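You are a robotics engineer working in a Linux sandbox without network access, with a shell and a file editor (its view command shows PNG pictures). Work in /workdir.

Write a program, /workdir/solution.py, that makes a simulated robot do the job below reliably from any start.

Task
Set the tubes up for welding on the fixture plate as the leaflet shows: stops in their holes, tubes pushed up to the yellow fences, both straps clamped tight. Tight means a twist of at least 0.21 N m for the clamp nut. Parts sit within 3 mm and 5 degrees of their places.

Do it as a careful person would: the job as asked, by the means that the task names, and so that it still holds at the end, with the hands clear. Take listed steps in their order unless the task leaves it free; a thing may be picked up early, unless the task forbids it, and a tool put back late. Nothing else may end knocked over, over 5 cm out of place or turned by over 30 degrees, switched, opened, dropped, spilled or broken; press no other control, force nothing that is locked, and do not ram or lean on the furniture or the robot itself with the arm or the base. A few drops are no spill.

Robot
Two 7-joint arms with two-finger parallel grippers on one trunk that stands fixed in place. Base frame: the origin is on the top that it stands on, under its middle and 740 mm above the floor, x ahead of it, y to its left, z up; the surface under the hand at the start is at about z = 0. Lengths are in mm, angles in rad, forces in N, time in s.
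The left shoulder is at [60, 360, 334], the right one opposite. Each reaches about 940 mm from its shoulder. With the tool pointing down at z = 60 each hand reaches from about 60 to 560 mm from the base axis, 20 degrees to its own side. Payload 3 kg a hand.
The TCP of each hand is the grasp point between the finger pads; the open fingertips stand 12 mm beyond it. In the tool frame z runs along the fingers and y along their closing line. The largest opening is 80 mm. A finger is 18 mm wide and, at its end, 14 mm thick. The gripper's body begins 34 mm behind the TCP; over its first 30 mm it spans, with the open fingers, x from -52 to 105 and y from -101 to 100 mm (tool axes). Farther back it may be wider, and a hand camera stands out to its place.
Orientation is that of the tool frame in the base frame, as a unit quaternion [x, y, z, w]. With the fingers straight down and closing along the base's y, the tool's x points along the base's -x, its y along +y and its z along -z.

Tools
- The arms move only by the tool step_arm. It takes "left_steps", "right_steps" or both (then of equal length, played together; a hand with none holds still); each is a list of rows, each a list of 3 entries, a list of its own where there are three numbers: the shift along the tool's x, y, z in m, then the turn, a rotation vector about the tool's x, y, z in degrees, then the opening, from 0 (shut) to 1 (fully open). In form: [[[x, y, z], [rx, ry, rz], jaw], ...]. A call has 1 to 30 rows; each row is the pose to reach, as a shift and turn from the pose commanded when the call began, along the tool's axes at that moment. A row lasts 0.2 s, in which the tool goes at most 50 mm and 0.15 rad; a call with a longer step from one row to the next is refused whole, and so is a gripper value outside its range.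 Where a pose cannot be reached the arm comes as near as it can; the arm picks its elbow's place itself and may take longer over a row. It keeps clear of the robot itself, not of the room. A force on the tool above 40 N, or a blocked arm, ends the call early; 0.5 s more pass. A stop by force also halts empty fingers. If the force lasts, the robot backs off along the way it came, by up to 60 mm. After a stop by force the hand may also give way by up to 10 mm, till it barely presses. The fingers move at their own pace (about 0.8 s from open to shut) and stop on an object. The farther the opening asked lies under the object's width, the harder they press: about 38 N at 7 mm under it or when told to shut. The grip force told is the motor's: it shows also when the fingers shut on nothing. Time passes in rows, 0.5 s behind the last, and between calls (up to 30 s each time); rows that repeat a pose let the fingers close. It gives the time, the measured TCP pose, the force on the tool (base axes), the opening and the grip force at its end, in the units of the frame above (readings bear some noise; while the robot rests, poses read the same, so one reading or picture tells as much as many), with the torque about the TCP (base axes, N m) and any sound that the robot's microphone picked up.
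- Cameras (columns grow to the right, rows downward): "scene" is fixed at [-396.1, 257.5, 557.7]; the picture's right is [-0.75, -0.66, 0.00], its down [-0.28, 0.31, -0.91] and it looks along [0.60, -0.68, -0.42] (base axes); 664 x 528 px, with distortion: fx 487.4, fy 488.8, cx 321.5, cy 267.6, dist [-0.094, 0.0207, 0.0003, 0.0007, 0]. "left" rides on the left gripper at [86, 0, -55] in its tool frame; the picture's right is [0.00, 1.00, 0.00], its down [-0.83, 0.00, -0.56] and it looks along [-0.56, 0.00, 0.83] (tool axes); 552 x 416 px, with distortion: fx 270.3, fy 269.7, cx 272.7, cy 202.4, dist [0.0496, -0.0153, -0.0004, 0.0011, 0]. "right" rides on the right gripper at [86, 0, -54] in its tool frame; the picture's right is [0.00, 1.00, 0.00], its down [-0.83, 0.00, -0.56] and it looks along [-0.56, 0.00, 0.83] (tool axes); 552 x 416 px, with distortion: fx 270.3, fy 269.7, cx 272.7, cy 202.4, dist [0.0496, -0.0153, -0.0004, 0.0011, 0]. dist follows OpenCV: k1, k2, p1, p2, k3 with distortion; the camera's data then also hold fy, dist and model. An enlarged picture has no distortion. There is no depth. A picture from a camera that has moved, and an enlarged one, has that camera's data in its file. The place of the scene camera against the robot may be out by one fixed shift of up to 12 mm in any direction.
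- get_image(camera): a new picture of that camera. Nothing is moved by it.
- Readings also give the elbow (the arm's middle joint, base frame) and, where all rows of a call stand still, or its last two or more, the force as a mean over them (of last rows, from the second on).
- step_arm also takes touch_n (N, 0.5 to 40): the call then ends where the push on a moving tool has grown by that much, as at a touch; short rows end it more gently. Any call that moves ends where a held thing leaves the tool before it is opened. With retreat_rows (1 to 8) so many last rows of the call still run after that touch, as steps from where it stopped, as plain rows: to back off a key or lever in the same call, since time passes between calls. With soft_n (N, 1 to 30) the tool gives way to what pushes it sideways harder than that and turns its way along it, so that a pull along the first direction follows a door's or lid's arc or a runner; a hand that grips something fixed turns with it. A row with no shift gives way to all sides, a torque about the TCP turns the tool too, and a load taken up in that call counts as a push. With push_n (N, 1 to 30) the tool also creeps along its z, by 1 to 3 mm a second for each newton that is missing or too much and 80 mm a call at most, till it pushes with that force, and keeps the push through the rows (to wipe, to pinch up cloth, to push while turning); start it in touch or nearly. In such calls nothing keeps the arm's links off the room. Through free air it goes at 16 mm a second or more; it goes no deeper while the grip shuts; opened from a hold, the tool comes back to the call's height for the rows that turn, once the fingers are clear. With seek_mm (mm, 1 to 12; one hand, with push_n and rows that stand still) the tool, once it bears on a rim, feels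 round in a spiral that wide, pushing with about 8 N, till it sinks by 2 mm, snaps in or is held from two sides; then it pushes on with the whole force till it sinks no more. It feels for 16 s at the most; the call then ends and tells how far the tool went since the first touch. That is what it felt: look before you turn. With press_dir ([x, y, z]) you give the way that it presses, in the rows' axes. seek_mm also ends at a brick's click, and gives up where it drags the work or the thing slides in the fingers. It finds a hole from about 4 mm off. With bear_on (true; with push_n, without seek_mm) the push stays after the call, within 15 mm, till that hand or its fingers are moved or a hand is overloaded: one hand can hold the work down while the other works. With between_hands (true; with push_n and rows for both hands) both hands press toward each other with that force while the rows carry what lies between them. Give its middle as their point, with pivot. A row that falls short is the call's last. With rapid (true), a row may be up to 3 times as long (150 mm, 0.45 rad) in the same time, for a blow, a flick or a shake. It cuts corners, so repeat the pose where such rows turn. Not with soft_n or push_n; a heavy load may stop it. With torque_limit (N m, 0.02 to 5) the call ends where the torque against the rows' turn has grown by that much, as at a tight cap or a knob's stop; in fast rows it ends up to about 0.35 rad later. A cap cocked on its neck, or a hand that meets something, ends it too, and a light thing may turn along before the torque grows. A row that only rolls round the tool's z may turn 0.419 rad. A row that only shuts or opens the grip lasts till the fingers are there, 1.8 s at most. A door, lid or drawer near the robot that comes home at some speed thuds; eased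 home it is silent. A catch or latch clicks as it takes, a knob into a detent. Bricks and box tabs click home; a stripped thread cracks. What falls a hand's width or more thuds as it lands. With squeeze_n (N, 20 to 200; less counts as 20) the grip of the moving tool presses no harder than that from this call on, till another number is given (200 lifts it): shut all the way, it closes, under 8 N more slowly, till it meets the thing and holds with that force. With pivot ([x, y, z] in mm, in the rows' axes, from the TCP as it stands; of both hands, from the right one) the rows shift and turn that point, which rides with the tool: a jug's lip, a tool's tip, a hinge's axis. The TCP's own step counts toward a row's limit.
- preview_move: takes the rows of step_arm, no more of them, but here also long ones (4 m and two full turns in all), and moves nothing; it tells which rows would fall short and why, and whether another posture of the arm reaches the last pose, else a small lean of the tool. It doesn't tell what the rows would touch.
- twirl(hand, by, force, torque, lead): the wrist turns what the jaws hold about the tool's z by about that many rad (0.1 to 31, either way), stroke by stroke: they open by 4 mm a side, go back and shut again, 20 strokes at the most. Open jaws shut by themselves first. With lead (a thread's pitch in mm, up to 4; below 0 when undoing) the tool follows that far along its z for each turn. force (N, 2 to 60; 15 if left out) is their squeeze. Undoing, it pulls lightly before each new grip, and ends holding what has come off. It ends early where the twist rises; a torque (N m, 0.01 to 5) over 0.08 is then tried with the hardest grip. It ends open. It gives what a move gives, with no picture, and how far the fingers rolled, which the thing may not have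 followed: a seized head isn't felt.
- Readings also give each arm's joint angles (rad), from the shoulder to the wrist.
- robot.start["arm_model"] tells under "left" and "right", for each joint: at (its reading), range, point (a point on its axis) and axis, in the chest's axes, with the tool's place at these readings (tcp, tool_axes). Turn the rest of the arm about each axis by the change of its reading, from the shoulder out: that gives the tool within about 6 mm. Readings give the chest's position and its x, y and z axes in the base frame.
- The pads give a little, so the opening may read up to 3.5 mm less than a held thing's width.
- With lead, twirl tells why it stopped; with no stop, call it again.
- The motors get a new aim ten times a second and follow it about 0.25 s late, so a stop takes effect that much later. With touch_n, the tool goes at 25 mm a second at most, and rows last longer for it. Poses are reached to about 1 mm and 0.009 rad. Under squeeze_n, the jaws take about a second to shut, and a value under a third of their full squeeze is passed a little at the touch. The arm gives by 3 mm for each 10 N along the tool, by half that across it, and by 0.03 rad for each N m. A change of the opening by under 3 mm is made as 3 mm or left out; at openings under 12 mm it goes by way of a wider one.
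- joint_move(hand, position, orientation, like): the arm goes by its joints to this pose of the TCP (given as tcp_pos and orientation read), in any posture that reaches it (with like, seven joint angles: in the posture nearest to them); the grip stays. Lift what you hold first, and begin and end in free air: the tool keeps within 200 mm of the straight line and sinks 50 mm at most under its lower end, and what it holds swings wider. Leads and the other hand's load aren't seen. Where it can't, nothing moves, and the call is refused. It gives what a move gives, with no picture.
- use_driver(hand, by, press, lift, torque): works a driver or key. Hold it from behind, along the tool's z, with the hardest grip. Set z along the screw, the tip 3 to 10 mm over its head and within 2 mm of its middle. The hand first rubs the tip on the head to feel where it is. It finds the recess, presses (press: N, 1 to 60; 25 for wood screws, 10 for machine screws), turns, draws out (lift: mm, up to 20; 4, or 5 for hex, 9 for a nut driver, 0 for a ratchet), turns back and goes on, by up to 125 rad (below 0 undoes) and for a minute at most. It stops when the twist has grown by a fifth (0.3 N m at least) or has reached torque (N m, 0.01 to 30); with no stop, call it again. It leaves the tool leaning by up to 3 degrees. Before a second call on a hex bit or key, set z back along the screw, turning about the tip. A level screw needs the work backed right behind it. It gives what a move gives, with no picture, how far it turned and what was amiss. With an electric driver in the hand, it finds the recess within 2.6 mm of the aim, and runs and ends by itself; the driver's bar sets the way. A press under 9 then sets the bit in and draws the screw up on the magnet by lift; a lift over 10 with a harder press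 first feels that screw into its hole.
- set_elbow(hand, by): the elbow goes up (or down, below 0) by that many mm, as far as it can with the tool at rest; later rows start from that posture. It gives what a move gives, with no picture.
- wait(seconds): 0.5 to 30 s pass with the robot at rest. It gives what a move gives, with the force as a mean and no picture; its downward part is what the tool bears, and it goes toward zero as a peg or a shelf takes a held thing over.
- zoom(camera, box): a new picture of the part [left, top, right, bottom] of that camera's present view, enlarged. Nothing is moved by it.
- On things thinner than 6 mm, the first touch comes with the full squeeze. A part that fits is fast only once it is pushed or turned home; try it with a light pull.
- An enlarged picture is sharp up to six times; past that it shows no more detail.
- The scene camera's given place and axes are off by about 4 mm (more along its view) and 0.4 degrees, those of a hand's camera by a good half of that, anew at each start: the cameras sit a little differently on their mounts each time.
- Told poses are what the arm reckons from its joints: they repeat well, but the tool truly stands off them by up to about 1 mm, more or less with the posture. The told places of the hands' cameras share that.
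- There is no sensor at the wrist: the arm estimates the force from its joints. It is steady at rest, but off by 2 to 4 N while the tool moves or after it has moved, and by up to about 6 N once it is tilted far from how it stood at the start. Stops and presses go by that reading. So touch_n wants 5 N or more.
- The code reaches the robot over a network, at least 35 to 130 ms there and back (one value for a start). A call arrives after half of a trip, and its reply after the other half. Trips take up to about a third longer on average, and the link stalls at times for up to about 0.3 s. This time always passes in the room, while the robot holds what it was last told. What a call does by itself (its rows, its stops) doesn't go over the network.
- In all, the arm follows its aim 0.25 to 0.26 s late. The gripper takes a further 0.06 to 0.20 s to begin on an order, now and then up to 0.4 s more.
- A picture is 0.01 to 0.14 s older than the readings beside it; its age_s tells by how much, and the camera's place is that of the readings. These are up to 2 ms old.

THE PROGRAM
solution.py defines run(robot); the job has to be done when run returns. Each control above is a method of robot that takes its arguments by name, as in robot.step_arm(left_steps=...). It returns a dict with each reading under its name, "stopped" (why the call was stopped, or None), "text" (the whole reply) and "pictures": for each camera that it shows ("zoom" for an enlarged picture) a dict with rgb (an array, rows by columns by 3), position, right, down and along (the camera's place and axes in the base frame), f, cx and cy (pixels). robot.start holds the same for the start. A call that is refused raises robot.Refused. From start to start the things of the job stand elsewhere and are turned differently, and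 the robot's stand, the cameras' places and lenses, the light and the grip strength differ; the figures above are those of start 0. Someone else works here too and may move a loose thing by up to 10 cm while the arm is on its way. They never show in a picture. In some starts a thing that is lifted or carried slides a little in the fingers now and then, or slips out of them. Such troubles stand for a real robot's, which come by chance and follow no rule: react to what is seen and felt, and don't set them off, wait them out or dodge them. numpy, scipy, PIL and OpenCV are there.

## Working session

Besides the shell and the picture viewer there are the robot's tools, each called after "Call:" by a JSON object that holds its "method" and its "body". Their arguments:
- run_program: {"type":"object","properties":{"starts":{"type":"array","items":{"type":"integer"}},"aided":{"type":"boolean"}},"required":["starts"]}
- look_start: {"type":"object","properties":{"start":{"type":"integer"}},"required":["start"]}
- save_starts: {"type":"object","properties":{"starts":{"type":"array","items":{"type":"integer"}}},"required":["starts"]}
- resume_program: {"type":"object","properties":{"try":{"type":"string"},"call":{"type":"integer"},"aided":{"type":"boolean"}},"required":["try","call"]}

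Start 0 reads:
clock: 0.0
left_tcp_pos: [571.0, -113.0, 319.7]
left_orientation: [0.0, 1.0, -0.001, 0.0]
left_contact_force: [0.0, 0.0, 0.0]
left_torque: [0.0, 0.0, 0.0]
left_gripper_width: 80.0
left_finger_force: 0.1
left_joint angles: [0.726, 0.476, 0.026, 1.433, -0.012, 1.23, 0.754]
left_elbow: [222.0, 213.0, 577.1]
right_tcp_pos: [68.3, -779.9, 282.5]
right_orientation: [0.001, 1.0, -0.001, 0.0]
right_contact_force: [0.0, 0.0, 0.0]
right_torque: [0.0, 0.0, 0.0]
right_gripper_width: 80.0
right_finger_force: 0.0
right_joint angles: [-1.52, -0.323, -0.031, 2.553, -0.012, 0.909, -1.541]
right_elbow: [56.1, -338.0, 660.1]
chest position: [0.1, 0.2, 333.9]
chest axes: [[1.0, 0.0, 0.0], [0.0, 1.0, 0.0], [0.0, 0.0, 1.0]]
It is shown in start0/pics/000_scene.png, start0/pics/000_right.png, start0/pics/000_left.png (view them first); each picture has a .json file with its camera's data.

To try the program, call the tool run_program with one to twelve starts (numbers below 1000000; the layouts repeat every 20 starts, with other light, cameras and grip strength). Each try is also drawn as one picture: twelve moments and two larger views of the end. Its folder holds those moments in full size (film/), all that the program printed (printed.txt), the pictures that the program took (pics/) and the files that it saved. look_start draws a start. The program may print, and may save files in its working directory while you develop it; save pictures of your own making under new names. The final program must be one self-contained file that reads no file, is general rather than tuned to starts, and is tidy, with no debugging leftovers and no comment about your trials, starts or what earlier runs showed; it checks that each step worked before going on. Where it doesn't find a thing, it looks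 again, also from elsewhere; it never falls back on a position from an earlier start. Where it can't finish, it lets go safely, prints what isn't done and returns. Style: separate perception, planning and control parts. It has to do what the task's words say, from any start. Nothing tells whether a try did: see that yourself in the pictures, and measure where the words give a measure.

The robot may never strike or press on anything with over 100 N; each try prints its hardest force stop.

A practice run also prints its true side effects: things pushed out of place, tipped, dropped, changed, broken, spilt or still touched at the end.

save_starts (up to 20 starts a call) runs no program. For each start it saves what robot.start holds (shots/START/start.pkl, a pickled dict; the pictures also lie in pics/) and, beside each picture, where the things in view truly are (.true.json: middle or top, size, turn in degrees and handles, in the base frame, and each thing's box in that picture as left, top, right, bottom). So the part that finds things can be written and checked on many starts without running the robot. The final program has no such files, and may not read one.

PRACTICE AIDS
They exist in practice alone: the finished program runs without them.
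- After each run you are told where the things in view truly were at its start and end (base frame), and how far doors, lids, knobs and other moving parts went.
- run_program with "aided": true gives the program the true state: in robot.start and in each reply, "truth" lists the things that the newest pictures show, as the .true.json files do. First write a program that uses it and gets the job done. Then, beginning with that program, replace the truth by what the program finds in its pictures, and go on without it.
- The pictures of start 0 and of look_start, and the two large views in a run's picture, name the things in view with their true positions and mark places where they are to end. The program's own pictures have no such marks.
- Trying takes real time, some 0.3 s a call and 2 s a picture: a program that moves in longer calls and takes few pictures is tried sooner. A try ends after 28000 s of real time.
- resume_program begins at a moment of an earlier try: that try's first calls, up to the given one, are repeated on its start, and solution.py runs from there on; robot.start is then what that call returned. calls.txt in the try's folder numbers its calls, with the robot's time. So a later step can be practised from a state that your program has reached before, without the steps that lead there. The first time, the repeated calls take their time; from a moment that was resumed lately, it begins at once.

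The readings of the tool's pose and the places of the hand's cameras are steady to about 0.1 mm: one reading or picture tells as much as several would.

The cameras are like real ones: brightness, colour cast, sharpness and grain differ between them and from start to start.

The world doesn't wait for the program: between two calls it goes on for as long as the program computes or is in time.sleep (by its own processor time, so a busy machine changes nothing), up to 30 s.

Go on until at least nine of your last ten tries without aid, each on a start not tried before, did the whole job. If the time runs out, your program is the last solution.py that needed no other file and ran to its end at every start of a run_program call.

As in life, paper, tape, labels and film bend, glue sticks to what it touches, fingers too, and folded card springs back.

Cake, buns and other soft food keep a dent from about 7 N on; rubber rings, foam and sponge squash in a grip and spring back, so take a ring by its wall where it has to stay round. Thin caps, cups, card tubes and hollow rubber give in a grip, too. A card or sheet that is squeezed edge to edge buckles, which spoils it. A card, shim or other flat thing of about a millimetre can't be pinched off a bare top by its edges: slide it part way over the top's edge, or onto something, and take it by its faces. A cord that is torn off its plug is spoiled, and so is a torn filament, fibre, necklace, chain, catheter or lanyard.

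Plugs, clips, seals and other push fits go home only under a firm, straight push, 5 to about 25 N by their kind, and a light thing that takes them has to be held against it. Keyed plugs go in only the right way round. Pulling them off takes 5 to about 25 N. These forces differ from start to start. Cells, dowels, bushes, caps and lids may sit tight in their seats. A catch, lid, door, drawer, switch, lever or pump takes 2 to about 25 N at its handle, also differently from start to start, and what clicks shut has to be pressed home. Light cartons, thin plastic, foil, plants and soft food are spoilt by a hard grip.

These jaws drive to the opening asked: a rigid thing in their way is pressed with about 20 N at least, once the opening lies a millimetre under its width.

```bash
cd /workdir; ls -laR . | head -50; cat start0/pics/*.json; nproc; free -g; python3 -c "import cv2, numpy, scipy; print(cv2.__version__, numpy.__version__, scipy.__version__)"
```

```text
.:
total 16
drwxr-xr-x  4 agent agent 4096 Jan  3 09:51 .
drwxr-xr-x 22 root  root  4096 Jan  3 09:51 ..
drwxr-xr-x  2 agent agent 4096 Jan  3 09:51 pics
drwxr-xr-x  3 agent agent 4096 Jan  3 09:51 start0

./pics:
total 8
drwxr-xr-x 2 agent agent 4096 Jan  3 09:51 .
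drwxr-xr-x 4 agent agent 4096 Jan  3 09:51 ..

./start0:
total 12
drwxr-xr-x 3 agent agent 4096 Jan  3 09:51 .
drwxr-xr-x 4 agent agent 4096 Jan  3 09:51 ..
drwxr-xr-x 2 agent agent 4096 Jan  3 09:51 pics

./start0/pics:
total 1208
drwxr-xr-x 2 agent agent   4096 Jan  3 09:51 .
drwxr-xr-x 3 agent agent   4096 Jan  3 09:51 ..
-rw-r--r-- 1 agent agent    271 Jan  1  1970 000_left.json
-rw-r--r-- 1 agent agent 307010 Jan  1  1970 000_left.png
-rw-r--r-- 1 agent agent    273 Jan  1  1970 000_right.json
-rw-r--r-- 1 agent agent 346162 Jan  1  1970 000_right.png
-rw-r--r-- 1 agent agent    272 Jan  1  1970 000_scene.json
-rw-r--r-- 1 agent agent 560512 Jan  1  1970 000_scene.png
{"position": [482.1, -112.1, 373.9], "right": [0.0013, 1.0, 0.0005], "down": [0.827, -0.0014, 0.5622], "along": [0.5622, -0.0003, -0.827], "f": 270.3, "cx": 272.7, "cy": 202.4, "fy": 269.7, "dist": [0.0496, -0.0153, -0.0004, 0.0011, 0], "model": "radial", "age_s": 0.049}{"position": [-17.4, -779.6, 337.9], "right": [0.0016, 1.0, 0.0006], "down": [0.8268, -0.0017, 0.5624], "along": [0.5624, -0.0005, -0.8268], "f": 270.3, "cx": 272.7, "cy": 202.4, "fy": 269.7, "dist": [0.0496, -0.0153, -0.0004, 0.0011, 0], "model": "radial", "age_s": 0.024}{"position": [-396.1, 257.5, 557.7], "right": [-0.751, -0.6603, 0.0], "down": [-0.2763, 0.3143, -0.9082], "along": [0.5997, -0.682, -0.4185], "f": 487.4, "cx": 321.5, "cy": 267.6, "fy": 488.8, "dist": [-0.094, 0.0207, 0.0003, 0.0007, 0], "model": "radial", "age_s": 0.026}2
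               total        used        free      shared  buff/cache   available
Mem:               3           0           3           0           0           3
Swap:              0           0           0
4.12.0 2.3.5 1.16.1
```

View /workdir/start0/pics/000_scene.png

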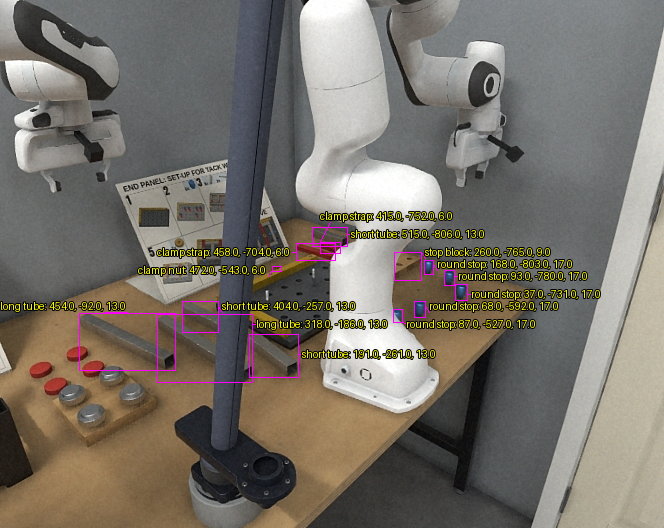

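View /workdir/start0/pics/000_right.png

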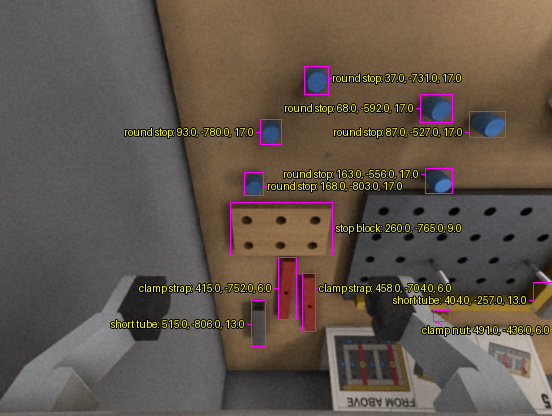

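View /workdir/start0/pics/000_left.png

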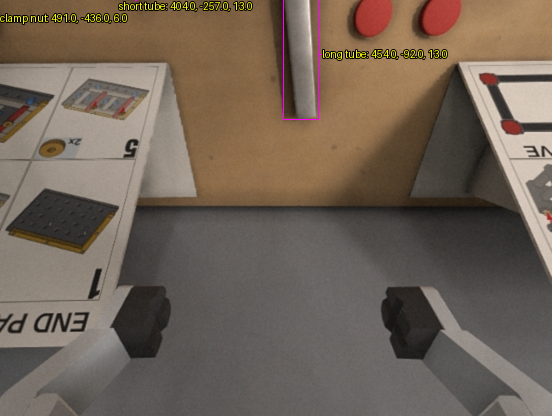

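Call:
{"method": "save_starts", "body": {"starts": [0,1,2,3,4,5,6,7,8,9,10,11,12,13,14,15,16,17,18,19]}}

```text
shots/0: start.pkl, pics/000_scene.true.json, pics/000_right.true.json, pics/000_left.true.json
shots/1: start.pkl, pics/000_scene.true.json, pics/000_right.true.json, pics/000_left.true.json
shots/2: start.pkl, pics/000_scene.true.json, pics/000_right.true.json, pics/000_left.true.json
shots/3: start.pkl, pics/000_scene.true.json, pics/000_right.true.json, pics/000_left.true.json
shots/4: start.pkl, pics/000_scene.true.json, pics/000_right.true.json, pics/000_left.true.json
shots/5: start.pkl, pics/000_scene.true.json, pics/000_right.true.json, pics/000_left.true.json
shots/6: start.pkl, pics/000_scene.true.json, pics/000_right.true.json, pics/000_left.true.json
shots/7: start.pkl, pics/000_scene.true.json, pics/000_right.true.json, pics/000_left.true.json
shots/8: start.pkl, pics/000_scene.true.json, pics/000_right.true.json, pics/000_left.true.json
shots/9: start.pkl, pics/000_scene.true.json, pics/000_right.true.json, pics/000_left.true.json
shots/10: start.pkl, pics/000_scene.true.json, pics/000_right.true.json, pics/000_left.true.json
shots/11: start.pkl, pics/000_scene.true.json, pics/000_right.true.json, pics/000_left.true.json
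shots/12: start.pkl, pics/000_scene.true.json, pics/000_right.true.json, pics/000_left.true.json
shots/13: start.pkl, pics/000_scene.true.json, pics/000_right.true.json, pics/000_left.true.json
shots/14: start.pkl, pics/000_scene.true.json, pics/000_right.true.json, pics/000_left.true.json
shots/15: start.pkl, pics/000_scene.true.json, pics/000_right.true.json, pics/000_left.true.json
shots/16: start.pkl, pics/000_scene.true.json, pics/000_right.true.json, pics/000_left.true.json
shots/17: start.pkl, pics/000_scene.true.json, pics/000_right.true.json, pics/000_left.true.json
shots/18: start.pkl, pics/000_scene.true.json, pics/000_right.true.json, pics/000_left.true.json
shots/19: start.pkl, pics/000_scene.true.json, pics/000_right.true.json, pics/000_left.true.json
```

Call:
{"method": "look_start", "body": {"start": 1}}

```text
clock: 0.0
left_tcp_pos: [485.2, -4.8, 339.1]
left_orientation: [-0.001, 1.0, 0.0, 0.0]
left_contact_force: [0.0, 0.0, 0.0]
left_torque: [0.0, 0.0, 0.0]
left_gripper_width: 80.0
left_finger_force: 0.1
left_joint angles: [0.611, 0.033, 0.099, 2.009, -0.003, 1.1, 0.714]
left_elbow: [131.0, 300.1, 647.1]
right_tcp_pos: [409.6, -486.8, 344.8]
right_orientation: [0.0, 1.0, 0.0, 0.0]
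right_contact_force: [0.0, 0.0, 0.0]
right_torque: [0.0, 0.0, 0.0]
right_gripper_width: 80.0
right_finger_force: 0.1
right_joint angles: [-0.349, -0.559, 0.0, 2.583, 0.0, 1.117, -0.349]
right_elbow: [-32.0, -327.1, 646.1]
chest position: [0.2, -0.1, 334.0]
chest axes: [[1.0, 0.0, 0.0], [0.0, 1.0, 0.0], [0.0, 0.0, 1.0]]
pictures: runs/002_start1/pics/000_scene.png, runs/002_start1/pics/000_right.png, runs/002_start1/pics/000_left.png
```

```bash
cd /workdir; ls shots/0 shots/0/pics; for f in shots/0/pics/*.true.json; do echo $f; cat $f; echo; done; python3 -c "
import pickle
d=pickle.load(open('shots/0/start.pkl','rb'))
for k,v in d.items():
    if k!='pictures': print(k,v)
for k,v in d['pictures'].items():
    print(k,{a:(b if a!='rgb' else b.shape) for a,b in v.items()})
"
```

```text
shots/0:
pics
start.pkl

shots/0/pics:
000_left.json
000_left.png
000_left.true.json
000_right.json
000_right.png
000_right.true.json
000_scene.json
000_scene.png
000_scene.true.json
shots/0/pics/000_left.true.json
{"time_s": 0.0, "things": [{"name": "long tube", "centre": [454.0, -92.0, 13.0], "size": [275.0, 25.0, 25.0], "yaw": 9.0, "tilt": 0, "foot_top_z": [0.0, 25.0], "box": [283, -14, 318, 119]}, {"name": "long tube", "centre": [318.0, -186.0, 13.0], "size": [275.0, 25.0, 25.0], "yaw": 1.0, "tilt": 0, "foot_top_z": [0.0, 25.0]}, {"name": "short tube", "centre": [191.0, -261.0, 13.0], "size": [124.0, 25.0, 25.0], "yaw": -8.0, "tilt": 0, "foot_top_z": [0.0, 25.0]}, {"name": "short tube", "centre": [404.0, -257.0, 13.0], "size": [124.0, 25.0, 25.0], "yaw": -177.0, "tilt": 0, "foot_top_z": [0.0, 25.0], "box": [119, -15, 154, -8]}, {"name": "short tube", "centre": [515.0, -806.0, 13.0], "size": [124.0, 25.0, 25.0], "yaw": 179.0, "tilt": 0, "foot_top_z": [0.0, 25.0]}, {"name": "round stop",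 "centre": [87.0, -527.0, 17.0], "size": [24.0, 24.0, 34.0], "yaw": -150.0, "tilt": 0, "foot_top_z": [0.0, 35.0]}, {"name": "round stop", "centre": [168.0, -803.0, 17.0], "size": [24.0, 24.0, 34.0], "yaw": -122.0, "tilt": 0, "foot_top_z": [0.0, 35.0]}, {"name": "round stop", "centre": [37.0, -731.0, 17.0], "size": [24.0, 24.0, 34.0], "yaw": -91.0, "tilt": 0, "foot_top_z": [0.0, 35.0]}, {"name": "round stop", "centre": [163.0, -556.0, 17.0], "size": [24.0, 24.0, 34.0], "yaw": -136.0, "tilt": 0, "foot_top_z": [0.0, 35.0]}, {"name": "round stop", "centre": [93.0, -780.0, 17.0], "size": [24.0, 24.0, 34.0], "yaw": 41.0, "tilt": 0, "foot_top_z": [0.0, 35.0]}, {"name": "round stop", "centre": [68.0, -592.0, 17.0], "size": [24.0, 24.0, 34.0], "yaw": -51.0, "tilt": 0, "foot_top_z": [0.0, 35.0]}, {"name": "clamp strap", "centre": [458.0, -704.0, 6.0], "size": [22.0, 170.0, 12.0], "yaw": -85.0, "tilt": 0, "foot_top_z": [0.0, 12.0]}, {"name": "clamp strap", "centre": [415.0, -752.0, 6.0], "size": [22.0, 170.0, 12.0], "yaw": -92.0, "tilt": 0, "foot_top_z": [0.0, 12.0]}, {"name": "clamp nut", "centre": [491.0, -436.0, 6.0], "size": [30.0, 30.0, 12.0], "yaw": -119.0, "tilt": 0, "foot_top_z": [0.0, 12.0], "box": [-17, 5, -4, 34]}, {"name": "clamp nut", "centre": [472.0, -543.0, 6.0], "size": [30.0, 30.0, 12.0], "yaw": 152.0, "tilt": 0, "foot_top_z": [0.0, 12.0]}, {"name": "stop block", "centre": [260.0, -765.0, 9.0], "size": [150.0, 96.0, 18.0], "yaw": -90.0, "tilt": 0, "foot_top_z": [0.0, 18.0]}]}
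shots/0/pics/000_right.true.json
{"time_s": 0.0, "things": [{"name": "long tube", "centre": [454.0, -92.0, 13.0], "size": [275.0, 25.0, 25.0], "yaw": 9.0, "tilt": 0, "foot_top_z": [0.0, 25.0]}, {"name": "long tube", "centre": [318.0, -186.0, 13.0], "size": [275.0, 25.0, 25.0], "yaw": 1.0, "tilt": 0, "foot_top_z": [0.0, 25.0]}, {"name": "short tube", "centre": [191.0, -261.0, 13.0], "size": [124.0, 25.0, 25.0], "yaw": -8.0, "tilt": 0, "foot_top_z": [0.0, 25.0]}, {"name": "short tube", "centre": [404.0, -257.0, 13.0], "size": [124.0, 25.0, 25.0], "yaw": -177.0, "tilt": 0, "foot_top_z": [0.0, 25.0], "box": [533, 282, 563, 319]}, {"name": "short tube", "centre": [515.0, -806.0, 13.0], "size": [124.0, 25.0, 25.0], "yaw": 179.0, "tilt": 0, "foot_top_z": [0.0, 25.0], "box": [251, 300, 265, 346]}, {"name": "round stop", "centre": [87.0, -527.0, 17.0], "size": [24.0, 24.0, 34.0], "yaw": -150.0, "tilt": 0, "foot_top_z": [0.0, 35.0], "box": [469, 111, 505, 137]}, {"name": "round stop", "centre": [168.0, -803.0, 17.0], "size": [24.0, 24.0, 34.0], "yaw": -122.0, "tilt": 0, "foot_top_z": [0.0, 35.0], "box": [244, 172, 263, 195]}, {"name": "round stop", "centre": [37.0, -731.0, 17.0], "size": [24.0, 24.0, 34.0], "yaw": -91.0, "tilt": 0, "foot_top_z": [0.0, 35.0], "box": [304, 66, 328, 94]}, {"name": "round stop", "centre": [163.0, -556.0, 17.0], "size": [24.0, 24.0, 34.0], "yaw": -136.0, "tilt": 0, "foot_top_z": [0.0, 35.0], "box": [425, 168, 452, 193]}, {"name": "round stop", "centre": [93.0, -780.0, 17.0], "size": [24.0, 24.0, 34.0], "yaw": 41.0, "tilt": 0, "foot_top_z": [0.0, 35.0], "box": [260, 119, 281, 144]}, {"name": "round stop", "centre": [68.0, -592.0, 17.0], "size": [24.0, 24.0, 34.0], "yaw": -51.0, "tilt": 0, "foot_top_z": [0.0, 35.0], "box": [420, 94, 452, 122]}, {"name":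 "clamp strap", "centre": [458.0, -704.0, 6.0], "size": [22.0, 170.0, 12.0], "yaw": -85.0, "tilt": 0, "foot_top_z": [0.0, 12.0], "box": [302, 273, 315, 331]}, {"name": "clamp strap", "centre": [415.0, -752.0, 6.0], "size": [22.0, 170.0, 12.0], "yaw": -92.0, "tilt": 0, "foot_top_z": [0.0, 12.0], "box": [278, 257, 296, 319]}, {"name": "clamp nut", "centre": [491.0, -436.0, 6.0], "size": [30.0, 30.0, 12.0], "yaw": -119.0, "tilt": 0, "foot_top_z": [0.0, 12.0], "box": [433, 310, 449, 321]}, {"name": "clamp nut", "centre": [472.0, -543.0, 6.0], "size": [30.0, 30.0, 12.0], "yaw": 152.0, "tilt": 0, "foot_top_z": [0.0, 12.0]}, {"name": "stop block", "centre": [260.0, -765.0, 9.0], "size": [150.0, 96.0, 18.0], "yaw": -90.0, "tilt": 0, "foot_top_z": [0.0, 18.0], "box": [230, 202, 332, 255]}]}
shots/0/pics/000_scene.true.json
{"time_s": 0.0, "things": [{"name": "long tube", "centre": [454.0, -92.0, 13.0], "size": [275.0, 25.0, 25.0], "yaw": 9.0, "tilt": 0, "foot_top_z": [0.0, 25.0], "box": [79, 313, 175, 370]}, {"name": "long tube", "centre": [318.0, -186.0, 13.0], "size": [275.0, 25.0, 25.0], "yaw": 1.0, "tilt": 0, "foot_top_z": [0.0, 25.0], "box": [157, 314, 252, 382]}, {"name": "short tube", "centre": [191.0, -261.0, 13.0], "size": [124.0, 25.0, 25.0], "yaw": -8.0, "tilt": 0, "foot_top_z": [0.0, 25.0], "box": [249, 334, 298, 377]}, {"name": "short tube", "centre": [404.0, -257.0, 13.0], "size": [124.0, 25.0, 25.0], "yaw": -177.0, "tilt": 0, "foot_top_z": [0.0, 25.0], "box": [182, 301, 218, 332]}, {"name": "short tube", "centre": [515.0, -806.0, 13.0], "size": [124.0, 25.0, 25.0], "yaw": 179.0, "tilt": 0, "foot_top_z": [0.0, 25.0], "box": [312, 227, 347, 246]}, {"name": "round stop", "centre": [87.0, -527.0, 17.0], "size": [24.0, 24.0, 34.0], "yaw": -150.0, "tilt": 0, "foot_top_z":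 [0.0, 35.0], "box": [393, 309, 402, 322]}, {"name": "round stop", "centre": [168.0, -803.0, 17.0], "size": [24.0, 24.0, 34.0], "yaw": -122.0, "tilt": 0, "foot_top_z": [0.0, 35.0], "box": [424, 260, 433, 274]}, {"name": "round stop", "centre": [37.0, -731.0, 17.0], "size": [24.0, 24.0, 34.0], "yaw": -91.0, "tilt": 0, "foot_top_z": [0.0, 35.0], "box": [455, 284, 467, 300]}, {"name": "round stop", "centre": [163.0, -556.0, 17.0], "size": [24.0, 24.0, 34.0], "yaw": -136.0, "tilt": 0, "foot_top_z": [0.0, 35.0]}, {"name": "round stop", "centre": [93.0, -780.0, 17.0], "size": [24.0, 24.0, 34.0], "yaw": 41.0, "tilt": 0, "foot_top_z": [0.0, 35.0], "box": [444, 270, 454, 285]}, {"name": "round stop", "centre": [68.0, -592.0, 17.0], "size": [24.0, 24.0, 34.0], "yaw": -51.0, "tilt": 0, "foot_top_z": [0.0, 35.0], "box": [414, 301, 425, 317]}, {"name": "clamp strap", "centre": [458.0, -704.0, 6.0], "size": [22.0, 170.0, 12.0], "yaw": -85.0, "tilt": 0, "foot_top_z": [0.0, 12.0], "box": [296, 243, 335, 260]}, {"name": "clamp strap", "centre": [415.0, -752.0, 6.0], "size": [22.0, 170.0, 12.0], "yaw": -92.0, "tilt": 0, "foot_top_z": [0.0, 12.0], "box": [320, 242, 340, 253]}, {"name": "clamp nut", "centre": [491.0, -436.0, 6.0], "size": [30.0, 30.0, 12.0], "yaw": -119.0, "tilt": 0, "foot_top_z": [0.0, 12.0]}, {"name": "clamp nut", "centre": [472.0, -543.0, 6.0], "size": [30.0, 30.0, 12.0], "yaw": 152.0, "tilt": 0, "foot_top_z": [0.0, 12.0], "box": [272, 266, 281, 271]}, {"name": "stop block", "centre": [260.0, -765.0, 9.0], "size": [150.0, 96.0, 18.0], "yaw": -90.0, "tilt": 0, "foot_top_z": [0.0, 18.0], "box": [394, 252, 421, 280]}]}
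stopped None
text clock: 0.0
left_tcp_pos: [571.0, -113.0, 319.7]
left_orientation: [0.0, 1.0, -0.001, 0.0]
left_contact_force: [0.0, 0.0, 0.0]
left_torque: [0.0, 0.0, 0.0]
left_gripper_width: 80.0
left_finger_force: 0.1
left_joint angles: [0.726, 0.476, 0.026, 1.433, -0.012, 1.23, 0.754]
left_elbow: [222.0, 213.0, 577.1]
right_tcp_pos: [68.3, -779.9, 282.5]
right_orientation: [0.001, 1.0, -0.001, 0.0]
right_contact_force: [0.0, 0.0, 0.0]
right_torque: [0.0, 0.0, 0.0]
right_gripper_width: 80.0
right_finger_force: 0.0
right_joint angles: [-1.52, -0.323, -0.031, 2.553, -0.012, 0.909, -1.541]
right_elbow: [56.1, -338.0, 660.1]
chest position: [0.1, 0.2, 333.9]
chest axes: [[1.0, 0.0, 0.0], [0.0, 1.0, 0.0], [0.0, 0.0, 1.0]]
clock 0.0
left_tcp_pos [571.0, -113.0, 319.7]
left_orientation [0.0, 1.0, -0.001, 0.0]
left_contact_force [0.0, 0.0, 0.0]
left_torque [0.0, 0.0, 0.0]
left_gripper_width 80.0
left_finger_force 0.1
left_joint angles [0.726, 0.476, 0.026, 1.433, -0.012, 1.23, 0.754]
left_elbow [222.0, 213.0, 577.1]
right_tcp_pos [68.3, -779.9, 282.5]
right_orientation [0.001, 1.0, -0.001, 0.0]
right_contact_force [0.0, 0.0, 0.0]
right_torque [0.0, 0.0, 0.0]
right_gripper_width 80.0
right_finger_force 0.0
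right_joint angles [-1.52, -0.323, -0.031, 2.553, -0.012, 0.909, -1.541]
right_elbow [56.1, -338.0, 660.1]
chest position [0.1, 0.2, 333.9]
chest axes [[1.0, 0.0, 0.0], [0.0, 1.0, 0.0], [0.0, 0.0, 1.0]]
arm_model {'left': {'at': [0.72623, 0.47717, 0.02635, 1.43292, -0.01257, 1.23063, 0.75311], 'range': [[-2.86234, 2.86234], [-1.72788, 1.72788], [-2.86234, 2.86234], [0.10472, 3.03687], [-2.86234, 2.86234], [-0.57596, 3.12414], [-3.64774, 2.07694]], 'point': [[60.0, 360.0, 0.0], [60.0, 360.0, 0.0], [168.5, 263.6, 280.7], [221.8, 213.4, 242.9], [506.5, -52.6, 192.9], [506.5, -52.6, 192.9], [570.8, -112.9, 86.0]], 'axis': [[0.0, 0.0, -1.0], [0.664, 0.7477, 0.0], [-0.3434, 0.305, -0.8883], [0.6814, 0.7318, -0.0121], [-0.6874, 0.6455, 0.3327], [0.6845, 0.729, -0.0003], [-0.0006, 0.0009, 1.0]], 'slides': [False, False, False, False, False, False, False], 'tcp': [570.8, -113.0, -14.0], 'tool_axes': [[-1.0, 0.0007, -0.0006], [0.0007, 1.0, -0.0009], [0.0006, -0.0009, -1.0]]}, 'right': {'at': [-1.51948, -0.32271, -0.03142, 2.55394, -0.01204, 0.90932, -1.54078], 'range': [[-2.86234, 2.86234], [-1.72788, 1.72788], [-2.86234, 2.86234], [0.10472, 3.03687], [-2.86234, 2.86234], [-0.57596, 3.12414], [-3.64774, 2.07694]], 'point': [[60.0, -360.0, 0.0], [60.0, -360.0, 0.0], [54.9, -259.9, 299.7], [56.3, -338.2, 325.9], [65.6, -691.9, 155.4], [65.6, -691.9, 155.4], [68.2, -779.9, 48.5]], 'axis': [[0.0, 0.0, 1.0], [0.9987, 0.0512, 0.0], [-0.0162, 0.3167, 0.9484], [0.9997, 0.0215, 0.0099], [0.0231, -0.7893, -0.6135], [0.9996, 0.0289, 0.0004], [0.0004, -0.0009, -1.0]], 'slides': [False, False, False, False, False, False, False], 'tcp': [68.2, -780.0, -51.5], 'tool_axes': [[-1.0, 0.0011, -0.0004], [0.0011, 1.0, -0.0009], [0.0004, -0.0009, -1.0]]}}
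scene {'position': array([-396.1,  257.5,  557.7]), 'right': array([-0.751 , -0.6603,  0.    ]), 'down': array([-0.2763,  0.3143, -0.9082]), 'along': array([ 0.5997, -0.682 , -0.4185]), 'f': 487.4, 'cx': 321.5, 'cy': 267.6, 'fy': 488.8, 'dist': array([-0.094 ,  0.0207,  0.0003,  0.0007,  0.    ]), 'model': 'radial', 'age_s': 0.026, 'rgb': (528, 664, 3)}
right {'position': array([ -17.4, -779.6,  337.9]), 'right': array([1.6e-03, 1.0e+00, 6.0e-04]), 'down': array([ 0.8268, -0.0017,  0.5624]), 'along': array([ 5.624e-01, -5.000e-04, -8.268e-01]), 'f': 270.3, 'cx': 272.7, 'cy': 202.4, 'fy': 269.7, 'dist': array([ 0.0496, -0.0153, -0.0004,  0.0011,  0.    ]), 'model': 'radial', 'age_s': 0.024, 'rgb': (416, 552, 3)}
left {'position': array([ 482.1, -112.1,  373.9]), 'right': array([1.3e-03, 1.0e+00, 5.0e-04]), 'down': array([ 0.827 , -0.0014,  0.5622]), 'along': array([ 5.622e-01, -3.000e-04, -8.270e-01]), 'f': 270.3, 'cx': 272.7, 'cy': 202.4, 'fy': 269.7, 'dist': array([ 0.0496, -0.0153, -0.0004,  0.0011,  0.    ]), 'model': 'radial', 'age_s': 0.049, 'rgb': (416, 552, 3)}
```

View /workdir/runs/002_start1/pics/000_scene.png

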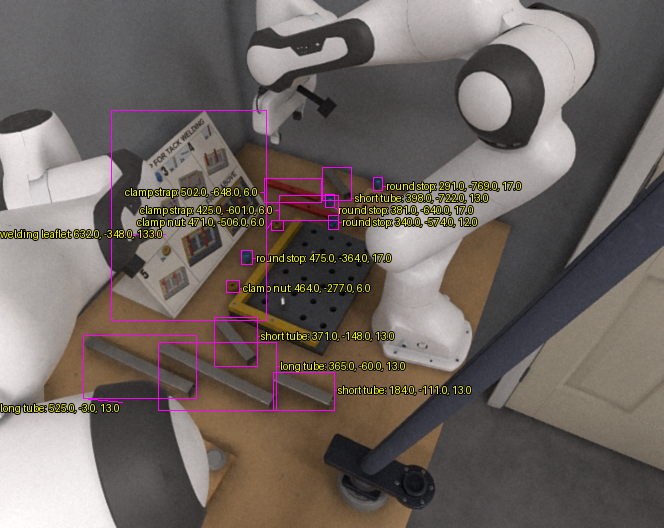

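View /workdir/runs/002_start1/pics/000_right.png

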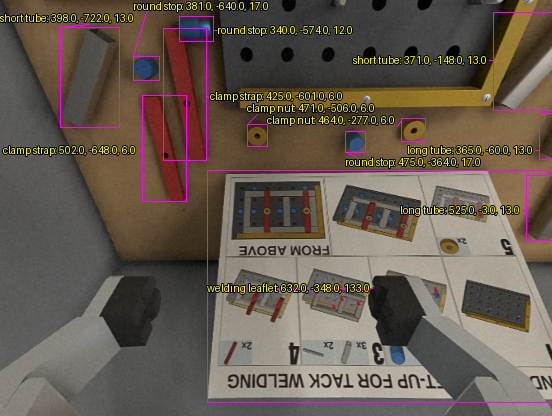

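```bash
cd /workdir; cat > /tmp/lst.py <<'E'
import json,pickle,glob
for s in range(20):
    seen={}
    for c in ['scene','left','right']:
        t=json.load(open(f'shots/{s}/pics/000_{c}.true.json'))
        for th in t['things']:
            seen[(th['name'],tuple(th['centre']))]=th
    d=pickle.load(open(f'shots/{s}/start.pkl','rb'))
    print('== ',s,'L',d['left_tcp_pos'],'R',d['right_tcp_pos'],d['right_orientation'],'cam',d['pictures']['scene']['position'])
    for k,th in sorted(seen.items()):
        print('   ',th['name'],[int(v) for v in th['centre']],[int(v) for v in th['size']],th['yaw'],th['tilt'],{a:b for a,b in th.items() if a not in('name','centre','size','yaw','tilt','box','foot_top_z')} or '')
E
python3 /tmp/lst.py > /tmp/lst.txt; head -150 /tmp/lst.txt
```

```text
==  0 L [571.0, -113.0, 319.7] R [68.3, -779.9, 282.5] [0.001, 1.0, -0.001, 0.0] cam [-396.1  257.5  557.7]
    clamp nut [472, -543, 6] [30, 30, 12] 152.0 0 
    clamp nut [491, -436, 6] [30, 30, 12] -119.0 0 
    clamp strap [415, -752, 6] [22, 170, 12] -92.0 0 
    clamp strap [458, -704, 6] [22, 170, 12] -85.0 0 
    long tube [318, -186, 13] [275, 25, 25] 1.0 0 
    long tube [454, -92, 13] [275, 25, 25] 9.0 0 
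    round stop [37, -731, 17] [24, 24, 34] -91.0 0 
    round stop [68, -592, 17] [24, 24, 34] -51.0 0 
    round stop [87, -527, 17] [24, 24, 34] -150.0 0 
    round stop [93, -780, 17] [24, 24, 34] 41.0 0 
    round stop [163, -556, 17] [24, 24, 34] -136.0 0 
    round stop [168, -803, 17] [24, 24, 34] -122.0 0 
    short tube [191, -261, 13] [124, 25, 25] -8.0 0 
    short tube [404, -257, 13] [124, 25, 25] -177.0 0 
    short tube [515, -806, 13] [124, 25, 25] 179.0 0 
    stop block [260, -765, 9] [150, 96, 18] -90.0 0 
==  1 L [485.2, -4.8, 339.1] R [409.6, -486.8, 344.8] [0.0, 1.0, 0.0, 0.0] cam [-58.3 275.7 935.3]
    clamp nut [464, -277, 6] [30, 30, 12] -140.0 0 
    clamp nut [471, -506, 6] [30, 30, 12] 43.0 0 
    clamp strap [425, -601, 6] [22, 170, 12] -89.0 0 
    clamp strap [502, -648, 6] [22, 170, 12] -89.0 0 
    long tube [365, -60, 13] [275, 25, 25] 0.0 0 
    long tube [525, -3, 13] [275, 25, 25] -178.0 0 
    round stop [291, -769, 17] [24, 24, 34] 176.0 0 
    round stop [340, -574, 12] [24, 24, 34] 2.0 90 
    round stop [381, -640, 17] [24, 24, 34] 90.0 0 
    round stop [475, -364, 17] [24, 24, 34] 6.0 0 
    rubber glide [414, 94, 6] [39, 39, 12] -90.0 0 
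    rubber glide [486, 94, 6] [39, 39, 12] -90.0 0 
    short tube [184, -111, 13] [124, 25, 25] -179.0 0 
    short tube [371, -148, 13] [124, 25, 25] -24.0 0 
    short tube [398, -722, 13] [124, 25, 25] -36.0 0 
    welding leaflet [632, -348, 133] [420, 193, 265] -89.0 0 
==  2 L [553.7, -83.5, 281.3] R [401.0, -527.7, 373.8] [0.0, 1.0, 0.001, 0.0] cam [-308.6  292.9 1150.3]
    clamp nut [469, -586, 6] [30, 30, 12] -179.0 0 
    clamp nut [487, -503, 6] [30, 30, 12] -128.0 0 
    clamp strap [414, -768, 6] [22, 170, 12] -90.0 0 
    clamp strap [571, -646, 6] [22, 170, 12] -93.0 0 
    long tube [372, -67, 13] [275, 25, 25] -1.0 0 
    long tube [398, 6, 13] [275, 25, 25] -172.0 0 
    round stop [341, -706, 17] [24, 24, 34] -163.0 0 
    round stop [347, -645, 17] [24, 24, 34] -121.0 0 
    round stop [368, -578, 17] [24, 24, 34] 43.0 0 
    round stop [421, -598, 17] [24, 24, 34] -136.0 0 
    rubber glide [414, 94, 6] [39, 39, 12] -90.0 0 
    rubber glide [486, 94, 6] [39, 39, 12] -90.0 0 
    rubber glide [486, 166, 6] [39, 39, 12] -90.0 0 
    short tube [381, -138, 13] [124, 25, 25] 23.0 0 
    short tube [474, -362, 13] [124, 25, 25] 75.0 0 
    welding leaflet [638, -360, 133] [420, 193, 265] -89.0 0 
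==  3 L [550.7, -103.6, 323.2] R [694.2, -359.9, 322.6] [0.0, 1.0, 0.0, -0.001] cam [-98.9 -34.4 882.3]
    clamp nut [490, -681, 6] [30, 30, 12] 6.0 0 
    clamp nut [506, -503, 6] [30, 30, 12] 158.0 0 
    clamp strap [411, -603, 6] [22, 170, 12] -89.0 0 
    clamp strap [439, -554, 6] [22, 170, 12] -91.0 0 
    knurled foot [331, 144, 24] [42, 42, 40] -90.0 0 
    long tube [443, 79, 13] [275, 25, 25] -2.0 0 
    long tube [472, -50, 13] [275, 25, 25] -7.0 0 
    round stop [450, -452, 17] [24, 24, 34] 46.0 0 
    rubber glide [414, 144, 6] [39, 39, 12] -90.0 0 
    rubber glide [486, 144, 6] [39, 39, 12] -90.0 0 
    short tube [158, -92, 13] [124, 25, 25] -14.0 0 
    short tube [493, -260, 13] [124, 25, 25] 69.0 0 
    welding leaflet [645, -382, 133] [420, 193, 265] -89.0 0 
==  4 L [482.9, -47.9, 369.1] R [68.5, -779.9, 343.5] [0.0, 1.0, 0.001, 0.0] cam [  19.6 -579.2 1178.1]
    clamp nut [448, -323, 6] [30, 30, 12] -10.0 0 
    clamp nut [490, -581, 6] [30, 30, 12] 43.0 0 
    clamp strap [93, -656, 6] [22, 170, 12] 12.0 0 
    clamp strap [266, -755, 6] [22, 170, 12] -90.0 0 
    long tube [341, -199, 13] [275, 25, 25] -5.0 0 
    long tube [365, -260, 13] [275, 25, 25] 0.0 0 
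    round stop [96, -789, 17] [24, 24, 34] -29.0 0 
    round stop [100, -530, 17] [24, 24, 34] 119.0 0 
    round stop [165, -470, 17] [24, 24, 34] 124.0 0 
    round stop [418, -982, 17] [24, 24, 34] 156.0 0 
    round stop [442, -677, 17] [24, 24, 34] -75.0 0 
    round stop [583, -907, 17] [24, 24, 34] 21.0 0 
    rubber glide [486, -34, 6] [39, 39, 12] -90.0 0 
    short tube [297, -352, 13] [124, 25, 25] 8.0 0 
    short tube [478, -823, 13] [124, 25, 25] 9.0 0 
    short tube [484, -421, 13] [124, 25, 25] -94.0 0 
==  5 L [592.4, -117.5, 277.0] R [406.8, -534.3, 276.3] [0.0, 1.0, 0.0, 0.0] cam [ -8.1  84.2 932.1]
    clamp nut [479, -534, 6] [30, 30, 12] 158.0 0 
    clamp nut [488, -287, 6] [30, 30, 12] 33.0 0 
    clamp strap [417, -647, 6] [22, 170, 12] -90.0 0 
    clamp strap [423, -602, 6] [22, 170, 12] -91.0 0 
    long tube [358, -63, 13] [275, 25, 25] -1.0 0 
    long tube [383, 13, 13] [275, 25, 25] -10.0 0 
    round stop [364, -755, 17] [24, 24, 34] -86.0 0 
    round stop [388, -687, 17] [24, 24, 34] -84.0 0 
    round stop [419, -557, 17] [24, 24, 34] 118.0 0 
    round stop [502, -364, 17] [24, 24, 34] 5.0 0 
    rubber glide [486, 94, 6] [39, 39, 12] -90.0 0 
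    short tube [238, -151, 13] [124, 25, 25] -134.0 0 
    short tube [475, -175, 13] [124, 25, 25] 97.0 0 
    short tube [485, -751, 13] [124, 25, 25] -12.0 0 
    stop block [260, -665, 9] [150, 96, 18] -90.0 0 
    welding leaflet [639, -357, 133] [420, 193, 265] -92.0 0 
==  6 L [584.4, -83.4, 345.9] R [409.6, -426.3, 373.7] [0.0, 1.0, 0.0, 0.0] cam [-66.6 103.7 822.9]
    clamp nut [495, -494, 6] [30, 30, 12] 4.0 0 
    clamp nut [508, -628, 6] [30, 30, 12] 115.0 0 
    clamp strap [438, -824, 6] [22, 170, 12] -71.0 0 
    clamp strap [445, -634, 6] [22, 170, 12] -1.0 0 
    long tube [277, -167, 13] [275, 25, 25] -176.0 0 
    long tube [308, -92, 13] [275, 25, 25] -5.0 0 
    round stop [221, -881, 17] [24, 24, 34] -41.0 0 
    round stop [335, -711, 17] [24, 24, 34] 22.0 0 
    round stop [398, -711, 17] [24, 24, 34] -71.0 0 
    round stop [499, -692, 17] [24, 24, 34] -125.0 0 
    round stop [560, -742, 17] [24, 24, 34] 32.0 0 
    rubber glide [486, -6, 6] [39, 39, 12] -90.0 0 
    rubber glide [486, 66, 6] [39, 39, 12] -90.0 0 
    short tube [343, -259, 13] [124, 25, 25] 145.0 0 
    short tube [477, -391, 13] [124, 25, 25] 56.0 0 
    welding leaflet [639, -460, 133] [420, 193, 265] -90.0 0 
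==  7 L [475.5, -95.7, 362.8] R [69.2, -779.4, 271.2] [-0.001, 1.0, 0.001, 0.0] cam [-109.8 -720.4 1475.7]
    clamp nut [475, -535, 6] [30, 30, 12] -29.0 0 
    clamp nut [479, -461, 6] [30, 30, 12] 23.0 0 
    clamp strap [418, -665, 6] [22, 170, 12] -86.0 0 
    clamp strap [520, -758, 6] [22, 170, 12] -85.0 0 
    long tube [503, -107, 13] [275, 25, 25] 5.0 0 
    long tube [512, -182, 13] [275, 25, 25] -2.0 0 
    round stop [67, -673, 17] [24, 24, 34] -101.0 0 
    round stop [127, -572, 17] [24, 24, 34] -104.0 0 
    round stop [145, -665, 17] [24, 24, 34] -79.0 0 
    round stop [173, -469, 17] [24, 24, 34] -62.0 0 
    round stop [349, -754, 17] [24, 24, 34] -69.0 0 
    round stop [398, -868, 17] [24, 24, 34] -49.0 0 
    rubber glide [486, -6, 6] [39, 39, 12] -90.0 0 
    short tube [331, -258, 13] [124, 25, 25] 3.0 0 
    short tube [405, -820, 13] [124, 25, 25] 0.0 0 
    stop block [260, -765, 9] [150, 96, 18] -90.0 0 
==  8 L [610.8, -41.8, 316.6] R [68.9, -779.7, 337.5] [0.0, 1.0, 0.0, 0.0] cam [-127.6  -51.4  874.8]
    clamp nut [310, -255, 6] [30, 30, 12] -17.0 0 
    clamp strap [412, -763, 6] [22, 170, 12] -92.0 0 
    clamp strap [472, -713, 6] [22, 170, 12] -87.0 0 
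    long tube [274, -77, 13] [275, 25, 25] -4.0 0 
    long tube [424, -150, 13] [275, 25, 25] -1.0 0 
    round stop [96, -621, 17] [24, 24, 34] -3.0 0 
    round stop [112, -798, 17] [24, 24, 34] -98.0 0 
    round stop [125, -576, 17] [24, 24, 34] -82.0 0 
    round stop [159, -690, 17] [24, 24, 34] 73.0 0 
    round stop [468, -653, 17] [24, 24, 34] 28.0 0 
    rubber glide [414, -6, 6] [39, 39, 12] -90.0 0 
    rubber glide [486, -6, 6] [39, 39, 12] -90.0 0 
    rubber glide [486, 66, 6] [39, 39, 12] -90.0 0 
    short tube [203, -201, 13] [124, 25, 25] -8.0 0 
    short tube [476, -257, 13] [124, 25, 25] -90.0 0 
    short tube [517, -815, 13] [124, 25, 25] 176.0 0 
```

```bash
cd /workdir; mkdir -p v; cat > /tmp/sheet.py <<'E'
import pickle,cv2,numpy as np
for cam in ['scene','right','left']:
  for part in range(2):
    ims=[]
    for s in range(part*10,part*10+10):
        d=pickle.load(open(f'shots/{s}/start.pkl','rb'))
        im=d['pictures'][cam]['rgb'][:,:,::-1].copy()
        im=cv2.resize(im,(500,390),interpolation=cv2.INTER_AREA)
        cv2.putText(im,str(s),(5,25),0,0.9,(0,255,255),2)
        ims.append(im)
    ims+= [np.zeros_like(ims[0])]*2
    cv2.imwrite(f'v/sheet_{cam}{part}.jpg',np.vstack([np.hstack(ims[i*4:i*4+4]) for i in range(3)]))
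E
python3 /tmp/sheet.py
```

```text
(no output)
```

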